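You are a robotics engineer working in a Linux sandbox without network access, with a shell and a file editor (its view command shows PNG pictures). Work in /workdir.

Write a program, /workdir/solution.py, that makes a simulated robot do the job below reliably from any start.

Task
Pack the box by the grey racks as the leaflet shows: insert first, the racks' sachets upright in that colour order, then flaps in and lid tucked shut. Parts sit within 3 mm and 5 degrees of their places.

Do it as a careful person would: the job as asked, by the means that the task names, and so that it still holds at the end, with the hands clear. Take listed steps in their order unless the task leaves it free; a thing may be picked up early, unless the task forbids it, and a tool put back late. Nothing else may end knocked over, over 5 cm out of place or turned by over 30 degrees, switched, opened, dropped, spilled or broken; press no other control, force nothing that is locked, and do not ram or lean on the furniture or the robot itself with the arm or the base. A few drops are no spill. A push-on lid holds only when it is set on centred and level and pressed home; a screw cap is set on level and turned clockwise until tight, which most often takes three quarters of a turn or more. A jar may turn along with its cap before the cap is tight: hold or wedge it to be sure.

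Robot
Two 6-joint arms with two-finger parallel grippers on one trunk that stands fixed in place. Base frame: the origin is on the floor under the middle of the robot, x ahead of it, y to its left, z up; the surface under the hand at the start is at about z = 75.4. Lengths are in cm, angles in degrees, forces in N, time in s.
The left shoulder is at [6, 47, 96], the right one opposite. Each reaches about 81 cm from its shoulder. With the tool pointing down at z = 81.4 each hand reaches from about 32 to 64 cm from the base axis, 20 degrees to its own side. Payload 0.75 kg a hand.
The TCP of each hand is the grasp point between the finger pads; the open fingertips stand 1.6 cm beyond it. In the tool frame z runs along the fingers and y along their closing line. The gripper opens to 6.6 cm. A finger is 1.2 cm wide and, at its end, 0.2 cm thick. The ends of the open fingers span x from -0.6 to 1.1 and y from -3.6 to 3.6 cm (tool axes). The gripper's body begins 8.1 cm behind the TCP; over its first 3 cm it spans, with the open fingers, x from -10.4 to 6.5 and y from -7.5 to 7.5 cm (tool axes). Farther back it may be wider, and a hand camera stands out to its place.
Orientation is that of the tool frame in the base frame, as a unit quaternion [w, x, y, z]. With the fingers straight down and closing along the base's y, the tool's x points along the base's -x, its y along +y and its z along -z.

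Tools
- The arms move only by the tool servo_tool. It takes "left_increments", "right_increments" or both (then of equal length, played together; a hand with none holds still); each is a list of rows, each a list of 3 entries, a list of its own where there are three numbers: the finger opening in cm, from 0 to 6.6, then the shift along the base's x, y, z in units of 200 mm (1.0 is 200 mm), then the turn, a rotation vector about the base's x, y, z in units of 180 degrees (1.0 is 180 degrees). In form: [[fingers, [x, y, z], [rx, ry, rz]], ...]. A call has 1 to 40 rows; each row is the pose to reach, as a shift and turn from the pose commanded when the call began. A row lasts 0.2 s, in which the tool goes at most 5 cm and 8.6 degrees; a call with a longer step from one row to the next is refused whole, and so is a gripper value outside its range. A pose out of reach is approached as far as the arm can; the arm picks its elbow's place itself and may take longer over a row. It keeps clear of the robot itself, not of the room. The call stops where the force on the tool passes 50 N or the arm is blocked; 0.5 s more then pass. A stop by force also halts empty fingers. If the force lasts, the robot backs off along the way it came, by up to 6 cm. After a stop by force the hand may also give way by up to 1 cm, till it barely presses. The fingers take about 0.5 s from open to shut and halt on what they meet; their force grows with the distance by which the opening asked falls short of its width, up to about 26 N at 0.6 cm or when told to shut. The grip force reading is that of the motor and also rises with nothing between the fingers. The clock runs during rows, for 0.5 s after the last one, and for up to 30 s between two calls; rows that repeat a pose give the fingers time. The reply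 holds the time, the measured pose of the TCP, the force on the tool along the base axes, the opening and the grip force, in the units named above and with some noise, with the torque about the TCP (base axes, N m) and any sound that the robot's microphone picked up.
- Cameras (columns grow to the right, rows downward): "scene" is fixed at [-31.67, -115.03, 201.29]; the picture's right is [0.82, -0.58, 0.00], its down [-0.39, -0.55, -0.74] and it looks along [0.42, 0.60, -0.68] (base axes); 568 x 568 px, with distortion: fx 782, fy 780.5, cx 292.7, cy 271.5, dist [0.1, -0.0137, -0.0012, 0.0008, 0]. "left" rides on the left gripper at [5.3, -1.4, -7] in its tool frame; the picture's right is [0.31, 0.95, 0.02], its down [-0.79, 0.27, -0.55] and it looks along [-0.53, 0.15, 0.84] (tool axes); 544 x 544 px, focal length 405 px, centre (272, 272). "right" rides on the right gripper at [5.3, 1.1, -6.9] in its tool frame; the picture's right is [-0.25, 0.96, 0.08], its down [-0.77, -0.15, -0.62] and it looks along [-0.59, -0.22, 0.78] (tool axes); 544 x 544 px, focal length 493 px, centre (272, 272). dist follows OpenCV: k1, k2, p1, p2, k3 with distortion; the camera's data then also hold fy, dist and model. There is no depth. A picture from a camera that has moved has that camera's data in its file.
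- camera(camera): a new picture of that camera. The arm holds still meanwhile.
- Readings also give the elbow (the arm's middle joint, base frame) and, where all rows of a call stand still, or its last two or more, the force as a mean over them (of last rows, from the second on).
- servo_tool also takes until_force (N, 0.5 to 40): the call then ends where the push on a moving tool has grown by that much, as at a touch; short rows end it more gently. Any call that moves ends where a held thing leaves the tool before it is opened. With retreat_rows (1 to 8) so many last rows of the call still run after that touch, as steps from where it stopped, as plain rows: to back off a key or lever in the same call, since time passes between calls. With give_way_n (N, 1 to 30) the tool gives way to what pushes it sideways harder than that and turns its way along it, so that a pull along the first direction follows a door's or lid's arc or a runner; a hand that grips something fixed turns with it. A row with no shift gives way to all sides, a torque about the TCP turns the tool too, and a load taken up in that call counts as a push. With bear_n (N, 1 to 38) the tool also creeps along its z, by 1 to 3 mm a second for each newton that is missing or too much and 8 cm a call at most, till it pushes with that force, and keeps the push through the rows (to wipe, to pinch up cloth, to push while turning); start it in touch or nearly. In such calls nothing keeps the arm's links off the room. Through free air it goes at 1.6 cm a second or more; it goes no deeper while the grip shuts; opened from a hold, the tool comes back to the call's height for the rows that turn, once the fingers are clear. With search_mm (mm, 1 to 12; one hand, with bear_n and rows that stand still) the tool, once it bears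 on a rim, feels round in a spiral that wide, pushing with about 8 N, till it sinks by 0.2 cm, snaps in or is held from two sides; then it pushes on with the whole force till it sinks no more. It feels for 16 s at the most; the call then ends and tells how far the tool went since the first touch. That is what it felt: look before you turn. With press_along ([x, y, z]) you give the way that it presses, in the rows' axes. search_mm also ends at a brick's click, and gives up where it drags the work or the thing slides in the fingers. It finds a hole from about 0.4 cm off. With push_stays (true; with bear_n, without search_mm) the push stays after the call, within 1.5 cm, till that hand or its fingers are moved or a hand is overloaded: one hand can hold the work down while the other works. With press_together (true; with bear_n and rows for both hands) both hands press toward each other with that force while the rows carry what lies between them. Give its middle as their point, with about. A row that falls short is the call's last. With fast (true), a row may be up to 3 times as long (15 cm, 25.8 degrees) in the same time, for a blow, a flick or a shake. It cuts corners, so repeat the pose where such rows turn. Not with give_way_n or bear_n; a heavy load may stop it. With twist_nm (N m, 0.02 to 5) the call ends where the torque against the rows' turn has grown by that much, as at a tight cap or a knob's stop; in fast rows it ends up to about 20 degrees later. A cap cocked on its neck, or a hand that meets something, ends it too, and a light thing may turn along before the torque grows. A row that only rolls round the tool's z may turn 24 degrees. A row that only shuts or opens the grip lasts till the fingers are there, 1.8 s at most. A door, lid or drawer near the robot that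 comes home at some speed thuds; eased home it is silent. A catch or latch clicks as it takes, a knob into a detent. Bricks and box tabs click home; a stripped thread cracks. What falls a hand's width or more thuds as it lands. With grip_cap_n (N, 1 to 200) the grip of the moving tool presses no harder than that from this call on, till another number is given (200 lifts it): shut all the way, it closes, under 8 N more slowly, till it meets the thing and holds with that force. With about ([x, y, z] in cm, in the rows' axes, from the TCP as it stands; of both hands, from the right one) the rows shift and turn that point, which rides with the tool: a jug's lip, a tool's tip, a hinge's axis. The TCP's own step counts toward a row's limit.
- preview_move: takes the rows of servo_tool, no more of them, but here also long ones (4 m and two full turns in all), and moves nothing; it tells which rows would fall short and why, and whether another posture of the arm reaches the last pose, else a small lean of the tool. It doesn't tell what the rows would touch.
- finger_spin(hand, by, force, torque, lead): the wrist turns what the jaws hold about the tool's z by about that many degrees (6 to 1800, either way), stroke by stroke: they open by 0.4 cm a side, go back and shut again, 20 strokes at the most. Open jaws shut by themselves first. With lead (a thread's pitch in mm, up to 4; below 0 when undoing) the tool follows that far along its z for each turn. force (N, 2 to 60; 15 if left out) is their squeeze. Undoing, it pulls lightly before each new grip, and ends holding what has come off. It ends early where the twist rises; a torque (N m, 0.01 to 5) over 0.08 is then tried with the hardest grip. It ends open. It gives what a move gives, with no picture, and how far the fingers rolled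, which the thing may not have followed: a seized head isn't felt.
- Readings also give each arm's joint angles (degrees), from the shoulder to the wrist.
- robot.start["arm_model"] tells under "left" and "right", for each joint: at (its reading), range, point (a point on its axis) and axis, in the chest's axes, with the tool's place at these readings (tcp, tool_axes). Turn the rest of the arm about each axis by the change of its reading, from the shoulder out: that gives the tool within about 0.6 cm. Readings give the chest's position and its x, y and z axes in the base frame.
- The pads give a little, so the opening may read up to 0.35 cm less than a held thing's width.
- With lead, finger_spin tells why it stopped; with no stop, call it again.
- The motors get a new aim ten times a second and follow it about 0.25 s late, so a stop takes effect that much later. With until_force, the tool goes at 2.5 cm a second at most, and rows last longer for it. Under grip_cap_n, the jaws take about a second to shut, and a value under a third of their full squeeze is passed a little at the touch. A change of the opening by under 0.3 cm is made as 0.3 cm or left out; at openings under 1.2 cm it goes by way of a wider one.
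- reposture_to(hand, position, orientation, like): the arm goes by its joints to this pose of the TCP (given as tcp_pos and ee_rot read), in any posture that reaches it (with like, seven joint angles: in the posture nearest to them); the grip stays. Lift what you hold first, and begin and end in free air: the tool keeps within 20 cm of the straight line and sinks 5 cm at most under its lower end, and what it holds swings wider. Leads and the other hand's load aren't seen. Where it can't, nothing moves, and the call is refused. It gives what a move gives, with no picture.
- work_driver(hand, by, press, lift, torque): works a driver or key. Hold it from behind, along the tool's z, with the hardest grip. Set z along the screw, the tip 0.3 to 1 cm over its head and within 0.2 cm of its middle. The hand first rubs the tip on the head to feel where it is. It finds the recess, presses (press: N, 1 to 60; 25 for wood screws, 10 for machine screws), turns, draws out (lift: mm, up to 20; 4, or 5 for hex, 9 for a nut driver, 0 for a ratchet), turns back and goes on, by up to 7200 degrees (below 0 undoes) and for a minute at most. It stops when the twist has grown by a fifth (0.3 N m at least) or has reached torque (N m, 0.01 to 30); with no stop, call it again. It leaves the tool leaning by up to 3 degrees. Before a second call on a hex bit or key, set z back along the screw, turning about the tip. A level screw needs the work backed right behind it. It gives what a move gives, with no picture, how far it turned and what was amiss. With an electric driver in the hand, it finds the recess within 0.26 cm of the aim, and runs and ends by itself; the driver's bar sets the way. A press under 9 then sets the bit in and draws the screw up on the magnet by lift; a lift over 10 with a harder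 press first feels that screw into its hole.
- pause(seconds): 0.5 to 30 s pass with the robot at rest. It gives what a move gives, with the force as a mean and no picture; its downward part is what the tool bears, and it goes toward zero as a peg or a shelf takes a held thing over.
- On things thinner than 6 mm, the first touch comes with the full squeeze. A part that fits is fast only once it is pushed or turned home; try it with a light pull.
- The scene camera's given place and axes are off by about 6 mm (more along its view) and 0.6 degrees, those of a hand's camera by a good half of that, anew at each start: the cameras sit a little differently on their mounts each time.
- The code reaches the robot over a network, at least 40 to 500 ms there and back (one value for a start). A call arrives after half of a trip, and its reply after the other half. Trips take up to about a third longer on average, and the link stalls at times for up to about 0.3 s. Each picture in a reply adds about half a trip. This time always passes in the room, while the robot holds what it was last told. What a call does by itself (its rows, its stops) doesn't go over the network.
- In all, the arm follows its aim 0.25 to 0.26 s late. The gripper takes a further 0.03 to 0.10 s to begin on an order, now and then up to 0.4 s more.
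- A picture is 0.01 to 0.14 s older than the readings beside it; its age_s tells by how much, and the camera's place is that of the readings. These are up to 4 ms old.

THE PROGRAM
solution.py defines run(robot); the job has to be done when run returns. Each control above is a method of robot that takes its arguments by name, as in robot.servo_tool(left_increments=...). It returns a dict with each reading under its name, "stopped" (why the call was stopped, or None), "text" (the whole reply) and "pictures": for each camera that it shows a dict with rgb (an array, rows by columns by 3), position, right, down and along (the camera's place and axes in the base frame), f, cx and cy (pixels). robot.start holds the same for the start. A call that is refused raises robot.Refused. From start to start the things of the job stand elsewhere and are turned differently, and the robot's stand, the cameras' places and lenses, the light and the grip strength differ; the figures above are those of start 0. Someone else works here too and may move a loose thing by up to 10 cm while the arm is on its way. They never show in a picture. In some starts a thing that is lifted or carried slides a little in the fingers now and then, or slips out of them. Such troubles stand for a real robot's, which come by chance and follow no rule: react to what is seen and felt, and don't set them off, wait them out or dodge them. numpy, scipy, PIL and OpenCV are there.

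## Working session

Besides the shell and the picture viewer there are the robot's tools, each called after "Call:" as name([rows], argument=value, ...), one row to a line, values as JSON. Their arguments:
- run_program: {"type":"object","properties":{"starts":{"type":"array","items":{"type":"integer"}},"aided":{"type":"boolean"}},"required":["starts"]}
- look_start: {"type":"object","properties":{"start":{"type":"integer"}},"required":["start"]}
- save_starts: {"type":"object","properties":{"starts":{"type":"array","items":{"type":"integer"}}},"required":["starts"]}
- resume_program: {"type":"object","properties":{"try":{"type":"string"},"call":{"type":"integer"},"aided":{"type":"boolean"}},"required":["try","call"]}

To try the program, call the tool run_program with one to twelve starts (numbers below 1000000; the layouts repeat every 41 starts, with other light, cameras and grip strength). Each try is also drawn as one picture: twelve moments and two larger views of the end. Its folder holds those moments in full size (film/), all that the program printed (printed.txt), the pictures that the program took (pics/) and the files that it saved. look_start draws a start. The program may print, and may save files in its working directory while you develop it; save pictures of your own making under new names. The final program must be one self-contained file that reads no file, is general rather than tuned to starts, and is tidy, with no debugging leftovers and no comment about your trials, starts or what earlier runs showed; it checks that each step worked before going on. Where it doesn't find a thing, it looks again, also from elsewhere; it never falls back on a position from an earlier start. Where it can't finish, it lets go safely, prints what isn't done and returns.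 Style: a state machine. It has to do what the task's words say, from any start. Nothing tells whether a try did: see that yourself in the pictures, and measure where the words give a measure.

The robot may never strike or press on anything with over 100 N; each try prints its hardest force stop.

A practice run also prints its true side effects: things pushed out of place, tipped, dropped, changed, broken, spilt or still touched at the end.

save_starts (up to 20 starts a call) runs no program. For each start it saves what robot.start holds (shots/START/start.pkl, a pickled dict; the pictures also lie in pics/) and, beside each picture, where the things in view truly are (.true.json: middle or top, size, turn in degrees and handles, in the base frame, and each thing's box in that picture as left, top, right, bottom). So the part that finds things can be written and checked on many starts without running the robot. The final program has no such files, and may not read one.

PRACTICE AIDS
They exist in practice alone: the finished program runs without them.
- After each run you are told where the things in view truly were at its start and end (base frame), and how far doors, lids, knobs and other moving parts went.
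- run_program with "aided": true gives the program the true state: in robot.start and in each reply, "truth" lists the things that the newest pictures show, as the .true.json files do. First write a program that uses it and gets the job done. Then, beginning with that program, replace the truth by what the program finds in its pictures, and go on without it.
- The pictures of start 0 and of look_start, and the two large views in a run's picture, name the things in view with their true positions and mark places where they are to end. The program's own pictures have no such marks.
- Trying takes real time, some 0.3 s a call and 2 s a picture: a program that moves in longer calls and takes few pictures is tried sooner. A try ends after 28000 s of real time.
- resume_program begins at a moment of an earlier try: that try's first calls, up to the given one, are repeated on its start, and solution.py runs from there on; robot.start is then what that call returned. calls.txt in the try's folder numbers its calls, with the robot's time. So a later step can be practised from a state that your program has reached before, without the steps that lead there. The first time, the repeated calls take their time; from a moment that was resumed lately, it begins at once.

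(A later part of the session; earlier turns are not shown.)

View /workdir/out/m.png

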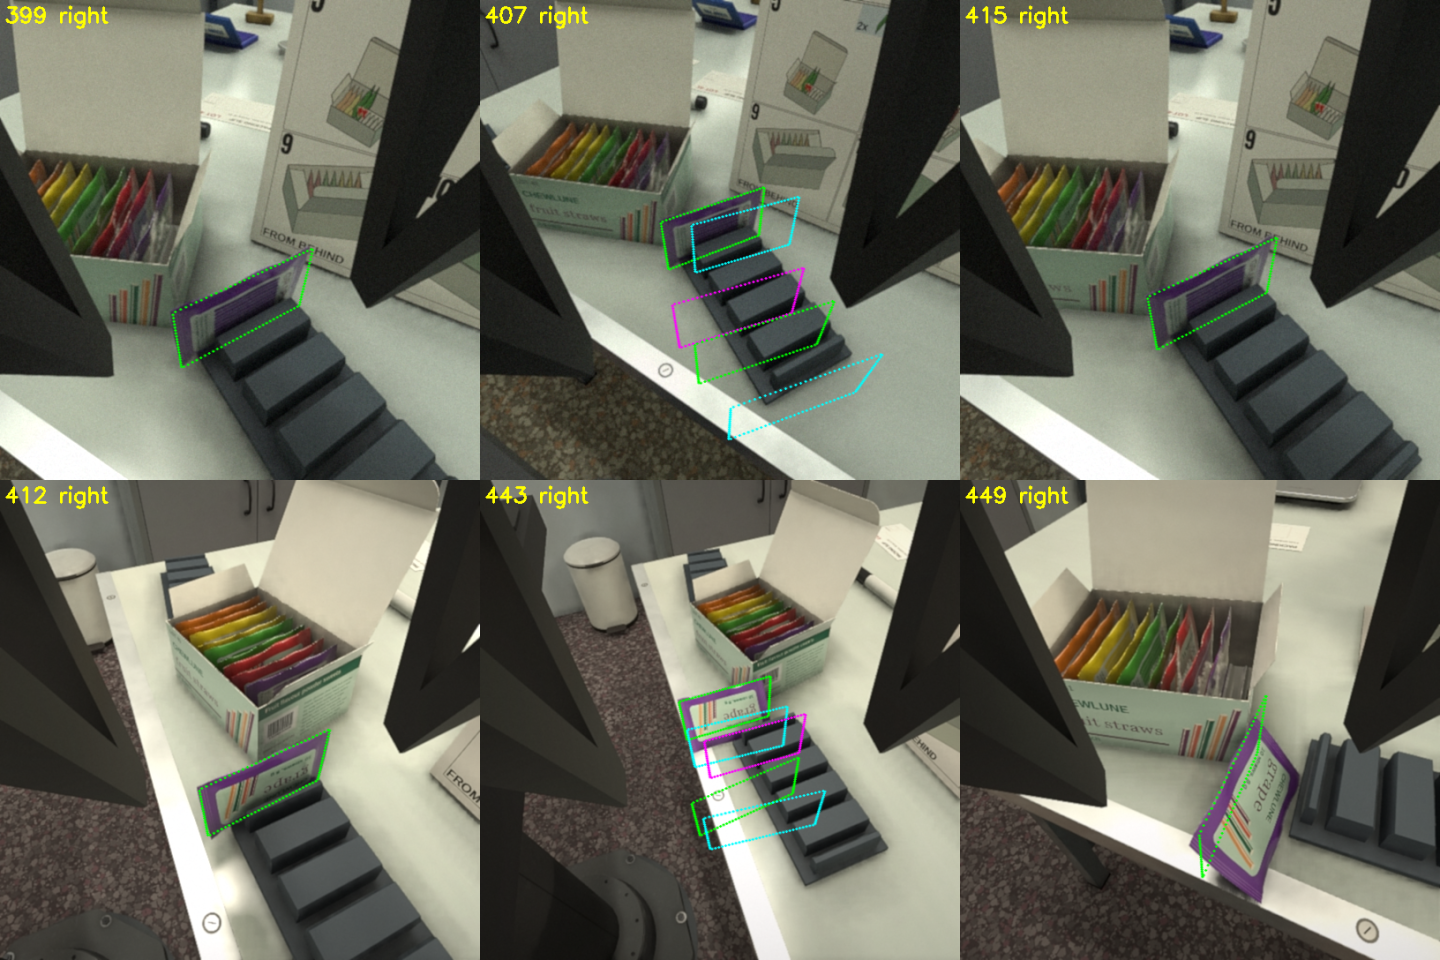

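```bash
cd /workdir && ls src dev runs | tail -100 && wc src/*.py
```

```text
048_start49
048_start53
048_start74
048_start75
048_start80
049_start41
050_start41
051_start41
051_start45
051_start46
051_start49
051_start53
051_start74
051_start75
051_start80
052_start53
053_start100
053_start82
053_start85
053_start86
053_start89
053_start90
053_start94
053_start97
054_start82
054_start86
054_start90
055_start135
055_start82
055_start86
056_start121
056_start135
056_start138
056_start86
057_start135
058_start135
059_start138
059_start77
059_start86
059_start94
059_start95
059_start96
060_start205
060_start206
060_start207
060_start208
060_start209
060_start210
060_start211
060_start212
060_start213
060_start214
060_start215
060_start216
061_start217
061_start218
061_start219
061_start220
061_start221
061_start222
061_start223
061_start224
061_start225
061_start226
061_start227
061_start228
062_start229
062_start230
062_start231
062_start232
062_start233
062_start234
062_start235
062_start236
062_start237
062_start238
062_start239
062_start240
063_start233
064_start233
064_start235
064_start237
064_start239
064_start241
064_start242
064_start243
064_start244
064_start250
064_start258
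064_start259
064_start261

src:
10_geom.py
20_shapes.py
30_vision.py
40_arms.py
50_plan.py
60_scene.py
70_job.py
    98    309   2318 src/10_geom.py
   172   1145   8136 src/20_shapes.py
   333   2074  16672 src/30_vision.py
   348   1913  16641 src/40_arms.py
   226   1531  11595 src/50_plan.py
   344   2175  19089 src/60_scene.py
   706   4005  38411 src/70_job.py
  2227  13152 112862 total
```

```bash
cd /workdir && sed -n 1,330p src/70_job.py
```

```text
# ---------------------------------------------------------------- the job

GRIP_CAP = 9
SACHET_BITE, SACHET_HOVER, SACHET_CARRY = 1.35, 8.6, 10.3
SACHET_LEAN, RELEASE_OPENING = 2.4, 0.9
SACHET_STEPS = {"racked": "take_sachet", "held": "aim_sachet", "set": "check_sachet", "lost": "seek_sachet"}
LID_ANGLES = np.r_[0:50, 50:152:2]


class Job:
    """The state machine. Each state is a method that gives the name of the next one."""

    def __init__(self, robot):
        self.rig = Rig(robot)
        self.world, self.scene = self.rig.world, Scene(self.rig)
        self.sachet = self.hand = self.grip = self.pitch = self.taken_at = self.left_at = None
        self.trim = dict.fromkeys(HANDS, 0.05)    # each hand's aim along the slots, learnt from where its sachets land
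        self.visits = Counter()    # of each state since the last part was packed

    def insert_top(self):
        T = self.world.thing("insert")
        return pose((0, 0, wrap(yaw_of(T) + 25, 180) - 25), T[:3, 3] + (0, 0, RIB_TOP * self.world.scale))

    def seat(self, sachet):
        """The pose in which a sachet is to end: a hair toward the back, out of the tuck flap's way."""
        insert = self.scene.insert_in_box
        return self.scene.in_box(shift(0.015 + 0.4 * insert[0, 3], insert[1, 3]) @ box_seat(sachet.slot) @ rot_z(yaw_of(insert)))

    def packed(self):
        return [sachet for sachet in self.scene.sachets if sachet.status == "packed"]

    def held(self):
        return self.world.hand(self.hand) @ self.grip

    def take_up(self, hand, T, outline):
        self.hand, self.taken_at = hand, self.world.hand(hand)
        self.grip = inv(self.taken_at) @ T
        self.scene.loads[hand] = placed(self.grip, outline)

    def let_go(self, opening):
        self.left_at = self.held()
        self.rig.grip(self.hand, opening)
        self.grip, self.scene.loads[self.hand] = None, np.zeros((0, 4))

    def free_hands(self):
        return HANDS if self.grip is None else (OTHER[self.hand],)

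    def sight_box(self, picture):
        before, shape = self.scene.box, self.scene.spot("box", picture, 12)
        if not shape:
            raise Trouble("the box can't be seen")
        by, turn = gap(before, self.scene.box)
        if norm(by) > 2 or norm(turn) > 10:
            raise Trouble("the box has moved")
        return shape

    def survey(self):
        scene = self.scene = Scene(self.rig)
        self.rig.go_both({hand: [shift(27, SIDE[hand] * 21, 106) @ pointing(0, -8)] for hand in HANDS},
                         opening=6.6, grip_cap_n=GRIP_CAP)
        left = scene.find_rack("left", (39, 21))
        right = scene.find_rack("right", left - (0, 43, 0))
        order = scene.read_leaflet()
        first = scene.find("box", HANDS[::-1], (left + right) / 2 + (7, 0, 0))
        for hand in (first, OTHER[first]):
            scene.locate("box", hand, 26, -SIDE[hand] * 10, -8)
            scene.locate("box", hand, 27, -SIDE[hand] * 65, 22)
            scene.park(hand)
        scene.find("insert", ["left"], left + (14, 0, 0))
        sachets = scene.find_sachets("left") + scene.find_sachets("right")
        for sachet, colour in zip(sachets, name_colours([sachet.hue for sachet in sachets], 2)):
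            sachet.colour = colour
        if not all(same_colour(sachet.hue, HUES[sachet.colour]) for sachet in sachets):
            raise Trouble("the racks don't show two sachets of each colour")
        scene.sachets = sorted(sachets, key=lambda sachet: order.index(sachet.colour))
        for slot, sachet in enumerate(scene.sachets):
            sachet.slot = slot
        note(order, [s.colour[0] + s.hand[0] for s in scene.sachets])  #D
        return "place_box"

    def stages(self):
        """The moves that are still to be made: that of the insert, and those of the sachets."""
        scene = self.scene
        insert = [("left", self.insert_top(), shift(z=RIB_TOP))] * ("insert" in scene.known)
        sachets = [(sachet.hand, scene.top_of(sachet), scaled(box_seat(sachet.slot), self.world.scale))
                   for sachet in scene.sachets if sachet.status != "packed"]
        return [moves for moves in (insert, sachets) if moves]

    def place_box(self):
        """Slide the box to where both hands reach it for the next stage of the work."""
        scene, planner = self.scene, Planner(self.scene)
        gain = 1 if "insert" in scene.known else planner.SLIDE_COST
        plan = planner.place_for(scene.box, self.stages(), self.free_hands(), gain)
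        if not plan:
            return "next_step"
        hand, route = plan
        note('  plan', hand, route[-1][:2, 3], float(yaw_of(route[-1])))  #D

        def grip(box, above=0.0):
            return planner.box_grip(box, hand, above)

        before = scene.box
        scene.park(OTHER[hand])
        if norm(gap(before, scene.locate("box", hand))[0]) > 1:
            raise Trouble("the box has moved")
        scene.travel(hand, grip(scene.box, 6), opening=6.6)
        self.sight_box(scene.look(hand))
        self.rig.move(hand, grip(scene.box, 4), opening=3)
        self.rig.settle(hand, grip(scene.box), (0.5, 0.35, 0.3))
        self.rig.grip(hand, 0, grip_cap_n=GRIP_CAP)
        self.rig.move(hand, *[moved(grip(T), (0, 0, 0.3)) for T in [scene.box] + route], speed=6)
        self.rig.move(hand, grip(route[-1]), speed=4)
        self.rig.grip(hand, 3)
        self.rig.move(hand, grip(route[-1], 6))
        self.world.put("box", route[-1], 1)
        if norm(gap(route[-1], scene.locate("box", hand))[0]) > 2:
            raise Trouble("the box didn't come along")
        scene.park(hand)
        return "next_step"

    def next_step(self):
        scene = self.scene
        if scene.insert_in_box is None:
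            return "set_insert" if self.grip is not None else "take_insert" if "insert" in scene.known else "check_insert"
        self.sachet = next((sachet for sachet in scene.sachets if sachet.status != "packed"), None)
        if self.sachet:
            return SACHET_STEPS[self.sachet.status]
        return "check_lid" if scene.stage == "lowered" else "check_flaps"

    def take_insert(self):
        """Grip the insert across its five middle ribs, no deeper than lets the fingers open between them."""
        scene, world, scale = self.scene, self.world, self.world.scale
        before = world.thing("insert")
        if norm(gap(before, scene.locate("insert", "left", 24, yaw_of(self.insert_top())))[0]) > 2:
            return "place_box"
        pitch, _ = Planner(scene).pitch_for("left", self.insert_top(), scene.in_box(shift(z=RIB_TOP)), scene.box)
        span = (4 * RIB_PITCH + 0.55) * scale
        bite = RIB_TOP - RIB_FLANK + finger_depth(0.52, pitch)
        scene.travel("left", tips_at(self.insert_top() @ shift(-2.5), 0, pitch, -2.5), opening=span + 0.35)
        if not world.measure("insert", scene.look("left"), INSERT, 0.65, (12, 8, 5, 3, 2)):
            raise Trouble("the insert isn't under the hand")
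        top = self.insert_top() @ shift(0.25)
        self.rig.move("left", *[tips_at(top, 0, pitch, depth) for depth in (-3.7, -2.2)], speed=4.5, rest=0)
        self.rig.settle("left", tips_at(top, 0, pitch, -0.9), (0.25, 0.12, 0.3))
        self.rig.settle("left", tips_at(top, 0, pitch, bite), (0.3, 0.25, 0.12))
        width = self.rig.grip("left", 0, grip_cap_n=GRIP_CAP)
        note('  width', float(width), float(span), 'pitch', pitch)  #D
        if abs(width - span) > 0.4:
            self.rig.grip("left", min(width + 0.3, 6.6))
            raise Trouble("the fingers missed the insert's ribs")
        self.take_up("left", self.insert_top() @ shift(z=-RIB_TOP * scale),
                     balls_at(lattice(np.linspace(-5, 5, 4), np.linspace(-6.8, 6.8, 5), 0)))
        scene.known.discard("insert")
        self.rig.lift("left", 10.5, speed=8)
        return "set_insert"

    def watch(self, hand, T, tool, headings=(82, 70, 58, 46, 35), pitches=(32, 22)):
        """Turn a hand's camera on the pose T from the box's side, clear of the other hand at the pose tool."""
        avoid = [block(shift(*ball[:3]), (0, 0, -8), (0, 0, 3), ball[3] + 1) for ball in placed(tool, BODY_BALLS)]
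        views = [(distance, yaw_of(self.scene.box) - SIDE[hand] * heading, pitch)
                 for heading in headings for pitch in pitches for distance in (26, 30)]
        self.scene.face(hand, T[:3, 3], views, avoid)

    def set_insert(self):
        scene, world = self.scene, self.world

        def holding(height, back=0.0):
            return scene.in_box(shift(back, 0, height)) @ inv(self.grip)

        self.watch("right", scene.in_box(shift(z=7.5)), holding(7.5))
        self.sight_box(scene.look("right"))
        scene.travel("left", holding(11))
        for height in (9.4, 7.7):
            self.rig.settle("left", holding(height), (0.3, 0.3, 0.4))
            for hand, doubt in (("left", spread(0.2, 0.15, 0.2, 1, 3, 1)), ("right", spread(0.15, 0.05, 0.15, 0.5, 1, 0.5))):
                picture = scene.look(hand)
                fit = fit_shape(picture, INSERT, world.view(picture, self.held()), doubt, (6, 4, 3, 2, 1.5))
                note('  held', hand, float(fit.support), fit.change); mark(picture, fit.pose, INSERT)  #D
                rest = picture.without(apply(fit.pose, INSERT.points))
                if hand == "left":
                    scene.spot("box", rest)
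                else:
                    self.sight_box(rest)
                if fit.support > 0.6:
                    self.grip = inv(world.hand("left")) @ world.unview(picture, fit.pose)
                elif hand == "left" and self.rig.arms[hand].squeezes:
                    return "return_insert"
                elif hand == "left":
                    raise Trouble("the insert isn't in the hand")
            compare(self, 'insert', self.held() @ shift(z=1.35))  #D
        self.rig.move("left", holding(8.8, 0.04), speed=6, rest=0)
        self.rig.settle("left", holding(7.2, 0.04), (0.1, 0.08, 0.3))
        self.rig.move("left", holding(5.7, 0.04), holding(4), holding(2.2), speed=4.5, rest=0)
        miss, _ = gap(holding(2.2), world.hand("left"))
        if norm(miss) > 0.9 or norm(self.rig.settle("left", holding(0.6), (0.13, 0.3, 0.3))) > 0.9:
            self.rig.lift("left", 9, speed=6)
            return "return_insert"
        self.drop_insert()
        return "check_insert"

    def drop_insert(self):
        """Let the insert go, working the fingers until it no longer hangs on them by its ribs."""
        arm = self.rig.arms["left"]
        self.let_go(arm.width + 0.3)
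        self.rig.lift("left", 1.2, speed=4.5, rest=0)
        for _ in range(5):
            if self.rig.grip("left", 6.6) > 6.45:
                break
            note('  WEDGED')  #D
            self.rig.grip("left", arm.width - 0.4)
        self.rig.lift("left", 8)

    def return_insert(self):
        """Set an insert that has turned in the fingers back on the table, to take it anew."""
        self.scene.park("right")
        self.scene.travel("left", moved(self.taken_at, (0, 0, 8)), speed=10)
        self.rig.go("left", moved(self.taken_at, (0, 0, 0.4)), speed=4)
        self.drop_insert()
        return "seek_insert"

    def check_insert(self):
        scene, world = self.scene, self.world
        scene.stage = "open"
        scene.face("left", scene.in_box(shift(z=4))[:3, 3],
                   [(distance, yaw_of(scene.box), pitch) for pitch in (-15, -8, 0, 8, 16) for distance in (24, 21, 19)])
        picture = scene.look("left")
        world.loosen("box", 0.2)
        self.sight_box(picture)
        floor = world.view(picture, scene.in_box(shift(z=BOX_FLOOR)))
        fit = fit_shape(picture, RIBS, floor, spread(0.15, 0.15, 0.1, 0.5, 0.5, 1), (4, 3, 2, 1.2))
        note('  insert in box', float(fit.support), fit.change); mark(picture, fit.pose, RIBS)  #D
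        compare(self, 'insert', world.unview(picture, fit.pose) @ shift(z=1.35))  #D
        if fit.support < 0.6:
            return "seek_insert"
        scene.insert_in_box = nudged(np.eye(4), fit.change * [1, 1, 0, 0, 0, 1])
        self.visits.clear()
        return "place_box"

    def seek_insert(self):
        """Look for a lost insert all along the way that it was carried."""
        self.scene.stage = "empty"
        part = (0.3, 0.8, -0.2)[(self.visits["seek_insert"] - 1) % 3]
        self.scene.find("insert", ["left"], self.taken_at[:3, 3] + part * gap(self.taken_at, self.left_at)[0])
        return "place_box"

    def sight_sachet(self, sachet, views, spans, least):
        """Look at a sachet in its rack until it is about where it was expected."""
        scene, hand = self.scene, sachet.hand
        for _ in range(3):
            top = scene.top_of(sachet)
            scene.face(hand, top[:3, 3] - (0, 0, 1), [(d, yaw_of(top) + heading, p) for d, heading, p in views])
            picture = scene.look(hand)
            expected = self.world.view(picture, top)
            T, quality = search_sachet(picture, sachet.hue, expected, spans)
            note('  sight', float(quality), difference(expected, T)); mark(picture, T)  #D
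            if quality < least:
                break
            sachet.sighting = Sighting(hand, picture.joints, T)
            if (np.abs(difference(expected, T)[:2]) < 0.7 * np.array(spans[:2]) + 0.1).all():
                return
        scene.find_in_rack(sachet)
        raise Trouble(f"the {sachet.colour} sachet isn't where it was")

    def take_sachet(self):
        scene, world, sachet, hand = self.scene, self.world, self.sachet, self.sachet.hand
        self.pitch, _ = Planner(scene).pitch_for(hand, scene.top_of(sachet), self.seat(sachet), scene.box)
        if norm(gap(world.hand(OTHER[hand]), scene.box)[0][:2]) < 14:
            scene.park(OTHER[hand])
        slants = [(d, SIDE[hand] * heading, 8) for heading in (-55, -40, 55) for d in (22, 26)]
        self.sight_sachet(sachet, slants, (2.4, 1.5, 0, 0, 0, 8), 0.3)
        edgewise = [(d, -SIDE[hand] * 15, pitch) for d in (17, 21, 25) for pitch in (5, 15)]
        self.sight_sachet(sachet, edgewise, (0, 0.9, 0, 0, 0, 4), 0.15)
        top = scene.top_of(sachet)
        scene.travel(hand, tips_at(top, 0, self.pitch, -2.5), opening=1.7)
        self.rig.move(hand, tips_at(top, 0, self.pitch, -0.6), speed=5, rest=0)
        self.pinch_sachet(hand, top)
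        return self.draw_out(hand, top)

    def pinch_sachet(self, hand, top):
        """Pinch a sachet below its thin seal, going deeper if the fingers find no thickness."""
        for bite in (SACHET_BITE, SACHET_BITE + 0.5):
            self.rig.settle(hand, tips_at(top, 0, self.pitch, bite), (0.4, 0.25, 0.15))
            width = self.rig.grip(hand, 0, grip_cap_n=GRIP_CAP)
            note('  pitch', self.pitch, 'width', float(width))  #D
            if self.rig.arms[hand].squeezes and width < 0.7:
                return
            if self.rig.grip(hand, width + RELEASE_OPENING) < width + 0.4:
                self.rig.grip(hand, 2.5)
        raise Trouble(f"the fingers missed the {self.sachet.colour} sachet")

    def draw_out(self, hand, top):
        self.sachet.status = "held"
        self.take_up(hand, top, balls_at(lattice(np.linspace(-4.7, 4.7, 5), 0, [0, -3, -6]), 0.2))
        self.grip[1, 3] = 0
        self.rig.lift(hand, 3, speed=5, rest=0)
        self.rig.lift(hand, self.seat(self.sachet)[2, 3] + SACHET_CARRY - self.held()[2, 3], speed=12, rest=0)
        return "aim_sachet"

    def box_in(self, picture):
        """The box's pose as this one picture shows it."""
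        shape, doubt = self.sight_box(picture), spread(0.1, 0.1, 0.08, 0.25, 0.25, 0.3)
        return fit_shape(picture, shape, self.world.view(picture, self.scene.box), doubt, (3, 2, 1.2)).pose

    def sight_held(self, cov):
        """See with the other hand where the sachet hangs over the box, given the doubt about that. Gives the fit."""
        scene, world, hue, picture = self.scene, self.world, self.sachet.hue, self.rig.look(OTHER[self.hand])
        T, quality = search_sachet(picture, hue, world.view(picture, self.held()), (2, 0, 1.2, 0, 12, 0))
        if quality < 0.15:
            raise Trouble(f"the {self.sachet.colour} sachet can't be seen in the hand")
        before = scene.box
        over_box = inv(before) @ self.held()
        expected = self.box_in(scene.past_other_hand(picture).without(apply(T, SACHET_BODY))) @ scaled(over_box, 1 / world.scale)
        slip = difference(expected, T) * [1, 0, 1, 0, 1, 0]
        cov = cov + spread(*difference(before, scene.box)) + spread(*slip) * (norm(slip / [1, 1, 1, 9, 9, 9]) > 0.8)
        fit = fit_sachet(picture, hue, expected, cov + spread(0.03, 0.03, 0.03, 0.2, 0.2, 0.2), T)
        note('  held', float(quality), float(fit.support), fit.change); mark(picture, fit.pose, SACHET)  #D
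        self.grip = inv(world.hand(self.hand)) @ scene.box @ nudged(over_box, fit.change)
        hang(self)  #D
        return fit

    def lean(self):
        """A sachet is set down leaning on the rib away from the others, as it would else topple farther."""
        return -SACHET_LEAN if self.sachet.slot == 9 else SACHET_LEAN

    def holding(self, height):
        """The tool pose that holds the sachet this far above its seat."""
        tall = SACHET_HEIGHT * self.world.scale
        foot = self.seat(self.sachet) @ shift(self.trim[self.hand], 0, height - tall) @ rot_x(self.lean())
```

```bash
cd /workdir && sed -n 330,706p src/70_job.py
```

```text
        foot = self.seat(self.sachet) @ shift(self.trim[self.hand], 0, height - tall) @ rot_x(self.lean())
        return self.rig.arms[self.hand].within_reach(foot @ shift(z=tall) @ inv(self.grip), foot[:3, 3], 0.45)

    def aim_sachet(self):
        """Measure the sachet over its slot from two sides, and anew if it hung far from where it was thought."""
        hand, other, before = self.hand, OTHER[self.hand], self.grip
        middle = self.seat(self.sachet) @ shift(z=SACHET_HOVER - 5.5)
        self.watch(other, middle, self.holding(SACHET_HOVER), (48, 55, 40, 62), (27, 35))
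        picture = self.scene.look(other)
        self.sight_box(picture.without(apply(self.world.view(picture, self.held()), SACHET_BODY)))
        self.scene.travel(hand, self.holding(SACHET_CARRY), speed=12)
        self.rig.settle(hand, self.holding(SACHET_HOVER), (0.6, 0.6, 0.5))
        about_pinch = np.eye(6)
        about_pinch[1, 3] = -np.radians(SACHET_BITE)
        first = self.sight_held(about_pinch @ spread(0.4, 0.2, 0.3, 5, 3, 5) @ about_pinch.T)
        self.watch(other, middle, self.holding(SACHET_HOVER))
        second = self.sight_held(first.cov)
        sure = min(first.support, second.support) > 0.65 and norm(second.change[3:]) < 3
        if (sure and norm(gap(before, self.grip)[0]) < 0.8) or self.visits["aim_sachet"] % 3 == 0:
            return "set_sachet"
        return "aim_sachet"

    def set_sachet(self):
        """Lower the sachet into its slot as far as the fingers have room."""
        hand = self.hand
        self.rig.move(hand, self.holding(SACHET_HOVER - 1.8), self.holding(4.6), speed=5, rest=0)
        self.rig.settle(hand, self.holding(3.1), (0.25, 0.12, 0.3))
        hang(self)  #D
        side = 1 if self.sachet.slot < 5 else -1
        overlap = self.rim_overlap(self.holding(0), side)
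        lift = 0.05 + min(2 * overlap, 0.25)
        goal = moved(self.holding(lift), -side * np.clip(overlap - 0.125, 0, 0.3) * self.scene.box[:3, 1])
        if overlap: note('  overlap', float(overlap))  #D
        miss = self.rig.settle(hand, goal, (0.09, 0.15, 0.22), hop=1.5 - lift)
        trace(self, 'low')  #D
        if norm(miss) > 0.7:
            self.rig.lift(hand, SACHET_HOVER, speed=6)
            return "aim_sachet"
        return "release_sachet"

    def rim_overlap(self, tool, side):
        """How far an opened finger would stand beyond the rim of the box's side wall, with the tool at this pose."""
        _, ys, zs = apply(inv(self.scene.box) @ tool, (FINGER_BACK + (0, 0.25, 0)) * (1, side, 1)).T / self.world.scale
        return max(np.interp(BOX_Z, zs, side * ys) - (BOX_Y - 0.12), 0)

    def release_sachet(self):
        """Let go, then shut the fingers just above the seat: they take the sachet again if it hasn't sunk in."""
        hand, grip = self.hand, self.grip
        self.let_go(RELEASE_OPENING)
        self.sachet.status = "set"
        lowest = apply(self.world.hand(hand), FINGERTIPS + lattice([-0.85, 0.85], 0, 0))[:, 2].min()
        self.rig.lift(hand, self.seat(self.sachet)[2, 3] + 1.3 - lowest, speed=6, rest=0)
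        self.rig.grip(hand, 0)
        trace(self, 'test')  #D
        if self.rig.arms[hand].squeezes:
            return self.draw_out(hand, self.world.hand(hand) @ grip)
        self.rig.lift(hand, 4, opening=1.8, rest=0)
        return "check_sachet"

    def look_into_box(self, headings, pitches):
        """A close picture of the sachets' tops, and the box's pose in it."""
        scene = self.scene
        views = [(distance, yaw_of(scene.box) - SIDE[self.hand] * heading, pitch)
                 for heading in headings for pitch in pitches for distance in (18, 21)]
        scene.face(self.hand, self.seat(self.sachet)[:3, 3], views)
        picture = scene.look(self.hand)
        return picture, self.box_in(picture)

    def sight_ribs(self, picture, box):
        """Follow the insert, which has a little play in the box."""
        scene = self.scene
        bodies = [apply(box @ box_seat(slot), SACHET_BODY) for slot in range(self.sachet.slot + 1)]
        fit = fit_shape(picture.without(*bodies), RIBS, box @ scene.insert_in_box @ shift(z=BOX_FLOOR),
                        spread(0.08, 0.12, 0.02, 0.1, 0.1, 0.5), (4, 3, 2, 1.2))
        note('  ribs', float(fit.support), fit.count, fit.change)  #D
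        if fit.support > 0.7:
            scene.insert_in_box = nudged(scene.insert_in_box, fit.change * [1, 1, 0, 0, 0, 1])

    def check_sachet(self):
        """Measure from above and from the side where the sachet's top edge has come to rest."""
        scene, sachet = self.scene, self.sachet
        self.world.loosen("box", 0.25 if sachet.slot in (0, 9) else 0.1)
        picture, box = self.look_into_box([0], range(-15, 50, 10))
        self.sight_ribs(picture, box)
        seat = scaled(inv(scene.box) @ self.seat(sachet), 1 / self.world.scale)
        across, edge = top_edge(picture, sachet.hue, box @ seat)
        mark(picture, box @ seat @ shift(y=across), _TOP)  #D
        views = [self.look_into_box((90, 72, 55), range(0, 45, 10))]
        picture = scene.look(OTHER[self.hand])
        with suppress(Trouble):
            views.append((picture, self.box_in(picture)))
        views = [(picture, sachet.hue, box @ seat @ shift(y=across)) for picture, box in views]
        border = max(search_sachet(*view, (0, 0, 0.2, 0, 0, 0))[1] for view in views)
        shifts = [side_edges(*view) for view in views]
        note('  ENDS', (shifts + [None])[:2], 'B', np.array([search_sachet(*view, (0, 0, 0.2, 0, 0, 0))[1] for view in views]))  #D
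        seen = [(x, weight) for x, weight in zip([0] + shifts, (0.3, 1, 3)) if x is not None]
        sachet.offset = np.average([x for x, _ in seen], weights=[weight for _, weight in seen]), across
        top_note(self, sachet, edge, border)  #D
        beside = across < -0.72
        unclear = edge < 0.15 or across > 0.45    # that far over, it may be its neighbour's edge
        if edge + border < 0.15 or (unclear and (beside or sachet.status == "lost")):
            return "seek_sachet"
        if not beside:
            self.trim[self.hand] -= 0.35 * np.clip(sachet.offset[0], -0.25, 0.25)
        if beside or (abs(sachet.offset[0]) > 0.16 + 0.03 * sachet.retaken and sachet.retaken < 3):
            return "retake_sachet"
        sachet.status = "packed"
        self.visits.clear()
        return "place_box"

    def retake_sachet(self):
        """Take a sachet that stands wrongly in the box by its top edge."""
        scene, sachet, hand = self.scene, self.sachet, self.hand
        sachet.retaken += 1
        top = self.seat(sachet) @ shift(*sachet.offset)
        self.pitch, _ = Planner(scene).pitch_for(hand, top, top, scene.box)
        scene.travel(hand, tips_at(top, 0, self.pitch, -5), opening=RELEASE_OPENING)
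        self.rig.move(hand, tips_at(top, 0, self.pitch, -2.6), speed=5)
        self.rig.settle(hand, tips_at(top, 0, self.pitch, -1.0), (0.3, 0.12, 0.3))
        self.pinch_sachet(hand, top)
        return self.draw_out(hand, top)

    def seek_sachet(self):
        """A lost sachet that isn't back in its rack may have dropped into its slot."""
        if not self.scene.find_in_rack(self.sachet):
            return "check_sachet"
        self.sachet.status = "racked"
        return "take_sachet"

    def push(self, hand, *poses, speed=2.5, touching=True, **how):
        """Move in touch with the box, going on where the robot takes a card that springs away for a lost load."""
        for _ in range(4):
            if not self.rig.go(hand, *poses, speed=speed, touching=touching, **how):
                tell(self, hand)  #D
                return
            here = self.world.hand(hand)
            poses = poses[np.argmin([norm(gap(here, T)[0]) for T in poses]):]
        raise Trouble(f"the {hand} hand can't get on")

    def flap_is_in(self, picture, side):
        """Whether a flap's outline shows inside the box. Less proof is asked once it has been folded again and again."""
        box = self.world.view(picture, self.scene.box)
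        support = max(edge_support(picture, Shape(flap_parts(side, angle)[0], step=0.2), box) for angle in range(25, 55, 3))
        note('  flaps', side, float(support))  #D
        return support > 0.71 - 0.1 * max(self.visits["fold_flaps"] - 3, 0)

    def check_flaps(self):
        scene = self.scene
        scene.park("right")
        scene.locate("box", "left", 26, yaw_of(scene.box), 0)
        sachets(self)  #D
        if scene.stage == "open":
            return "fold_flaps"
        picture = scene.look("left")
        doubtful = [side for side in SIDE.values() if not self.flap_is_in(picture, side)]
        if doubtful:
            scene.park("left")
            scene.locate("box", "right", 29, yaw_of(scene.box), 0)
            picture = scene.look("right")
            scene.park("right")
        return "lower_lid" if all(self.flap_is_in(picture, side) for side in doubtful) else "fold_flaps"

    def fold_flaps(self):
        """Fold one flap after the other, while the other hand keeps the box from sliding away."""
        scene, closing = self.scene, Closing(self.scene.box, self.world.scale)
        for hand, z in (("left", 5.9), ("right", 7.3)):
            self.rig.grip(hand, 0)
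            scene.travel(hand, closing.flap(hand, 10.3, 11), closing.flap(hand, 10.1, z))
        scene.stage = "folded"
        self.push("left", closing.flap("left", 7.9, 5.9), touching=False)
        for hand in ("right", "left"):
            self.push(hand, *closing.flap_sweep(hand))
        for hand in HANDS:
            self.push(hand, closing.flap(hand, 5.7, 9), closing.flap(hand, 9, 13), speed=6)
        return "check_flaps"

    def lower_lid(self):
        """Draw the lid forward while both flaps are held in, then crease its hinge."""
        scene, closing = self.scene, Closing(self.scene.box, self.world.scale)
        behind = max(scene.angles["lid"], LID_OPEN) + 12
        scene.travel("left", moved(closing.hook(behind, y=12), (0, 0, 3)), opening=6.6)
        self.rig.grip("right", 0)
        scene.travel("right", closing.flap("right", 7.5, 11))
        self.push("right", *closing.flap_sweep("right")[1:])
        scene.stage, scene.angles["lid"] = "lowered", 70
        self.push("left", *map(closing.hook, (behind, 127, 100)), closing.hook(82, 6.5), closing.drawing(6.6, 27, 8.6), speed=6)
        for opening, lean, z in ((6.6, 27, 6.7), (5.8, 33, 6.7), (5, 36, 6.7), (4, 35, 6.6), (4, 35, 6.1)):
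            self.push("left", closing.drawing(opening, lean, z), opening=opening)
        self.push("right", closing.flap("right", 5.7, 7.5), closing.flap("right", 10, 8.5), closing.over_lid(11, 16),
                  closing.over_lid(4.5, 16), closing.over_lid(4.5, 12.3), speed=6)
        self.push("left", closing.drawing(4, 35, 7.3), closing.drawing(4, 35, 8, 10), speed=4)
        self.push("left", closing.drawing(4, 5, 14, 17), speed=16)
        self.push("right", closing.over_lid(4.5, 7.7), speed=4)
        self.push("right", closing.over_lid(4.5, 14), speed=6)
        scene.angles["lid"] = 30
        return "check_lid"

    def sight_lid(self, heading, pitch):
        """For each of LID_ANGLES, how well one view bears out the lid, and a tuck flap that sticks out from it."""
        scene = self.scene
        views = [(distance, yaw_of(scene.box) + heading - less, pitch) for less in (0, 15, 30) for distance in (26, 23, 30)]
        scene.face("right", scene.in_box(shift(-1, 0, 7))[:3, 3], views)
        picture = scene.look("right")
        self.world.loosen("box", 0.4)
        self.sight_box(picture)
        box = self.world.view(picture, scene.box)
        return [(edge_support(picture, Shape(lid_parts(angle, TUCK_OPEN)[0][:3]), box),
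                 max(edge_support(picture, Shape(lid_parts(angle, bend)[0][3:]), box) for bend in range(31, 44, 3)))
                for angle in LID_ANGLES]

    def check_lid(self):
        """Measure the lid's angle. The rim of an open box looks much like a shut lid, so a wide angle counts for more."""
        scene = self.scene
        scene.park("left")
        support, out = np.mean([self.sight_lid(30, 15), self.sight_lid(75, 30)], axis=0).T
        best = np.argmax(support + 0.5 * np.maximum(out, 0.55) + 0.12 * (LID_ANGLES > 50))
        note('  lid', LID_ANGLES[best], float(support[best]), 'out', float(out[best])); truly(self); sachets(self)  #D
        if support[best] < 0.47:
            raise Trouble("the lid can't be made out")
        lid = scene.angles["lid"] = LID_ANGLES[best]
        if lid > 12 or out[best] > 0.62:
            return "lower_lid" if lid > 50 else "tuck_lid"
        return "press_lid" if lid > 1 or not self.visits["press_lid"] else "finish"

    def finger_ends(self, box):
        """Where the right hand's near and far fingers end, in the nominal lengths and the axes of this box."""
        ends = lattice(0.76, self.rig.arms["right"].width * np.array([0.5, -0.5]), 1.6)
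        return apply(inv(box) @ self.world.hand("right"), ends) / self.world.scale

    def sight_held_lid(self):
        """The box's pose and the lid's angle as the right hand sees them from close by, the lid against its fingers."""
        scene, world, picture = self.scene, self.world, self.scene.look("right")
        (near, far), fits = self.finger_ends(scene.box), []
        for x in np.arange(-2, 1.6, 0.25):
            radius, _, height = far - LID_HINGE - (x, 0, 0)
            lid = shift(x) @ lid_pose(np.degrees(np.arctan2(height, -radius)))
            beyond, _, below = -apply(inv(lid), near) - (LID_LENGTH, 0, 0)
            shape = lid_shape(np.clip(np.degrees(np.arctan2(below, beyond)), TUCK_OPEN, 110))
            expected = world.view(picture, scene.in_box(lid))
            fits.append(fit_shape(picture, shape, expected, spread(0.3, 0.5, 0.15, 1, 1, 2), (12, 8, 5, 3, 2)))
        fit = max(fits, key=lambda fit: fit.support - 0.1 * abs(fit.change[0]))
        lid = world.unview(picture, fit.pose)
        box = pose((0, 0, yaw_of(lid)), lid[:3, 3]) @ shift(*-LID_HINGE * world.scale)
        note('  UNDER', np.array([f.support for f in fits]), float(fit.support), difference(scene.box, box)[[0, 2, 5]], 'near', self.finger_ends(box)[0], 'angle', float(turn_of(inv(box) @ lid)[1]), 'W', self.rig.arms["right"].width); mark(picture, fit.pose, lid_shape(100)); truly(self)  #D
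        return box, turn_of(inv(box) @ lid)[1]

    def tuck_lid(self):
        """With a backstop behind the box, bend the tuck flap by its edge, then lead it in by its face."""
        scene, world, closing = self.scene, self.world, Closing(self.scene.box, self.world.scale)
        yaw = Planner(scene).backstop_yaw(scene.box)
        wide = TUCK_OPENING + 1
        scene.travel("right", closing.astride(-7, 15, 6, wide, aside=4), opening=wide)
        self.rig.grip("left", 0)
        scene.travel("left", closing.backstop(yaw, 2, 6, 5))
        self.rig.move("left", closing.backstop(yaw, 1.8, 0, 1.5), speed=8)
        self.rig.settle("left", closing.backstop(yaw, 1.6), (0.6, 0.4, 0.25))
        self.push("left", closing.backstop(yaw, -0.7))
        self.push("right", *[closing.astride(-8.9, z, 6, wide) for z in (11, 8.4)], speed=5, touching=False)
        (box, angle), stop = self.sight_held_lid(), world.hand("left")
        self.bend_flap(box, angle)
        self.push("left", stop)
        astride = Closing(self.lead_in(box), world.scale).astride
        opening = self.rig.arms["right"].opening
        self.push("right", astride(-5.4, 6.9, 2, opening), astride(-5.6, 6.8, -4, opening))
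        self.push("right", *[astride(x, z, 6, opening) for x, z in ((-5.6, 9.5), (-8.3, 10.5), (-8.3, 15))], speed=4)
        self.push("left", closing.backstop(yaw, 1.5), closing.backstop(yaw, 2, 10, 5), speed=6)
        return "check_lid"

    def bend_flap(self, box, angle):
        """Catch the tuck flap's edge from below with the near finger, lower at each try, and bend the flap down."""
        astride = Closing(box, self.world.scale).astride
        edge = LID_HINGE[2] + np.sin(np.radians([angle, angle - 42])) @ (LID_LENGTH, TUCK_LENGTH)
        z = max(min(7.85, edge - 0.35) - 0.15 * (self.visits["tuck_lid"] - 1), 7)
        lean = min(12.5 * (8.58 - z), 15)
        self.rig.grip("right", TUCK_OPENING)
        self.rig.settle("right", astride(-6.8, z, lean), (0.4, 0.25, 0.2))
        tell(self, 'right')  #D
        self.push("right", astride(-6.2, z, lean), astride(-5.6, 7.7, 13), astride(-5, 7.7, 13), touching=False)

    def lead_in(self, box):
        """Steer the bent flap between wall and sachets; the grip makes the fine steps. Gives the box's last pose."""
        arm, x, z, angle, aim = self.rig.arms["right"], -np.inf, 0, 90, TUCK_AIM
        for _ in range(22):
            astride, miss, lowered_from = Closing(box, self.world.scale).astride, x - aim, 90
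            opening = arm.opening + np.copysign(max(1.4 * abs(miss), 0.31), miss)
            if z > 7.85 and miss > -0.3:
                self.push("right", astride(min(x, aim + 0.4), 7.45, 6, arm.width), touching=False)
            elif abs(opening - TUCK_OPENING) > 0.75:
                self.push("right", *[astride(aim + 0.1, 7.7, 12)] * bool(miss < -0.3), astride(aim, 7.4, 7),
                          touching=False, opening=TUCK_OPENING)
            elif abs(miss) > 0.115:
                self.rig.grip("right", opening)
            else:
                lowered_from, lower = angle, 7.35 if z > 7.6 else 7 if z > 7.25 else 6.7
                self.push("right", astride(aim - 0.05, lower, 6, arm.width), touching=False)
            box, angle = self.sight_held_lid()
            x, _, z = self.finger_ends(box)[0]
            if angle < 8.4:
                break
            if lowered_from - 0.5 < angle < 11.5:    # the flap's edge stands on the rim
                aim = min(aim + 0.06, TUCK_AIM + 0.15)
        return box

    def press_lid(self):
        closing = Closing(self.scene.box, self.world.scale)
        self.scene.travel("right", closing.astride(-4.1, 11, 0, 2), opening=2)
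        self.push("right", closing.astride(-4.1, 8.5, 0, 2), closing.astride(-4.1, 5.8, 0, 2))
        self.push("right", closing.astride(-4.1, 11, 0, 2), speed=6)
        return "check_lid"

    def finish(self):
        for hand in HANDS:
            self.scene.park(hand)
        print("The box is packed and shut.")
        return "done"

    def raise_hands(self):
        for hand, arm in self.rig.arms.items():
            if hand in self.free_hands() and arm.squeezes:
                self.rig.grip(hand, min(arm.width + 1.5, 6.6))
            here = self.world.hand(hand)
            self.rig.go(hand, moved(here, (0, 0, max(self.world.table + 16 - here[2, 3], 0))), speed=6)

    def recover(self):
        """Get the hands clear, and find out what they still hold and where the box stands."""
        scene = self.scene
        if not scene.sachets:
            return "survey"
        if self.grip is not None and not self.rig.arms[self.hand].squeezes:
            self.let_go(self.rig.arms[self.hand].width)
            if self.sachet:
                self.sachet.status = "lost"
        self.raise_hands()
        hand = max(self.free_hands(), key=lambda hand: SIDE[hand] * scene.box[1, 3])
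        scene.park(OTHER[hand])
        self.world.loosen("box", 0.3)
        scene.locate("box", hand)
        scene.park(hand)
        return "place_box" if scene.stage in ("empty", "open") else "next_step"

    def put_back(self):
        if self.grip is not None:
            self.scene.park(OTHER[self.hand])
            self.scene.travel(self.hand, moved(self.taken_at, (0, 0, 8)), speed=10)
            self.rig.go(self.hand, moved(self.taken_at, (0, 0, 0.3)), speed=4)
            self.let_go(min(self.rig.arms[self.hand].width + 0.7, 6.6))

    def give_up(self):
        scene = self.scene
        for step in (self.put_back, self.raise_hands):
            try:
                step()
            except (Trouble, self.rig.robot.Refused) as trouble:
                print(f"{step.__name__}: {trouble}")
        undone = ["the insert isn't in the box"] * (scene.insert_in_box is None)
        undone += [f"{10 - len(self.packed())} of 10 sachets aren't packed"] * (len(self.packed()) < 10)
        print("Not done:", "; ".join(undone + ["the lid isn't tucked shut"]) + ".")
        return "done"

    def run(self, state="survey"):
        while state != "done":
            snapshot(self, state)  #D
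            self.visits[state] += 1
            self.scene.farther = 2 * (self.visits["recover"] % 3)
            if state != "next_step" and self.visits[state] > (12 if state.startswith(("check", "aim")) else 6):
                state = "give_up"
            try:
                state = getattr(self, state)()
            except (Trouble, self.rig.robot.Refused) as trouble:
                print(f"{state}: {trouble}")
                note('TROUBLE', trouble)  #D
                state = "recover"
        snapshot(self, state)  #D


def run(robot):
    Job(robot).run()
```

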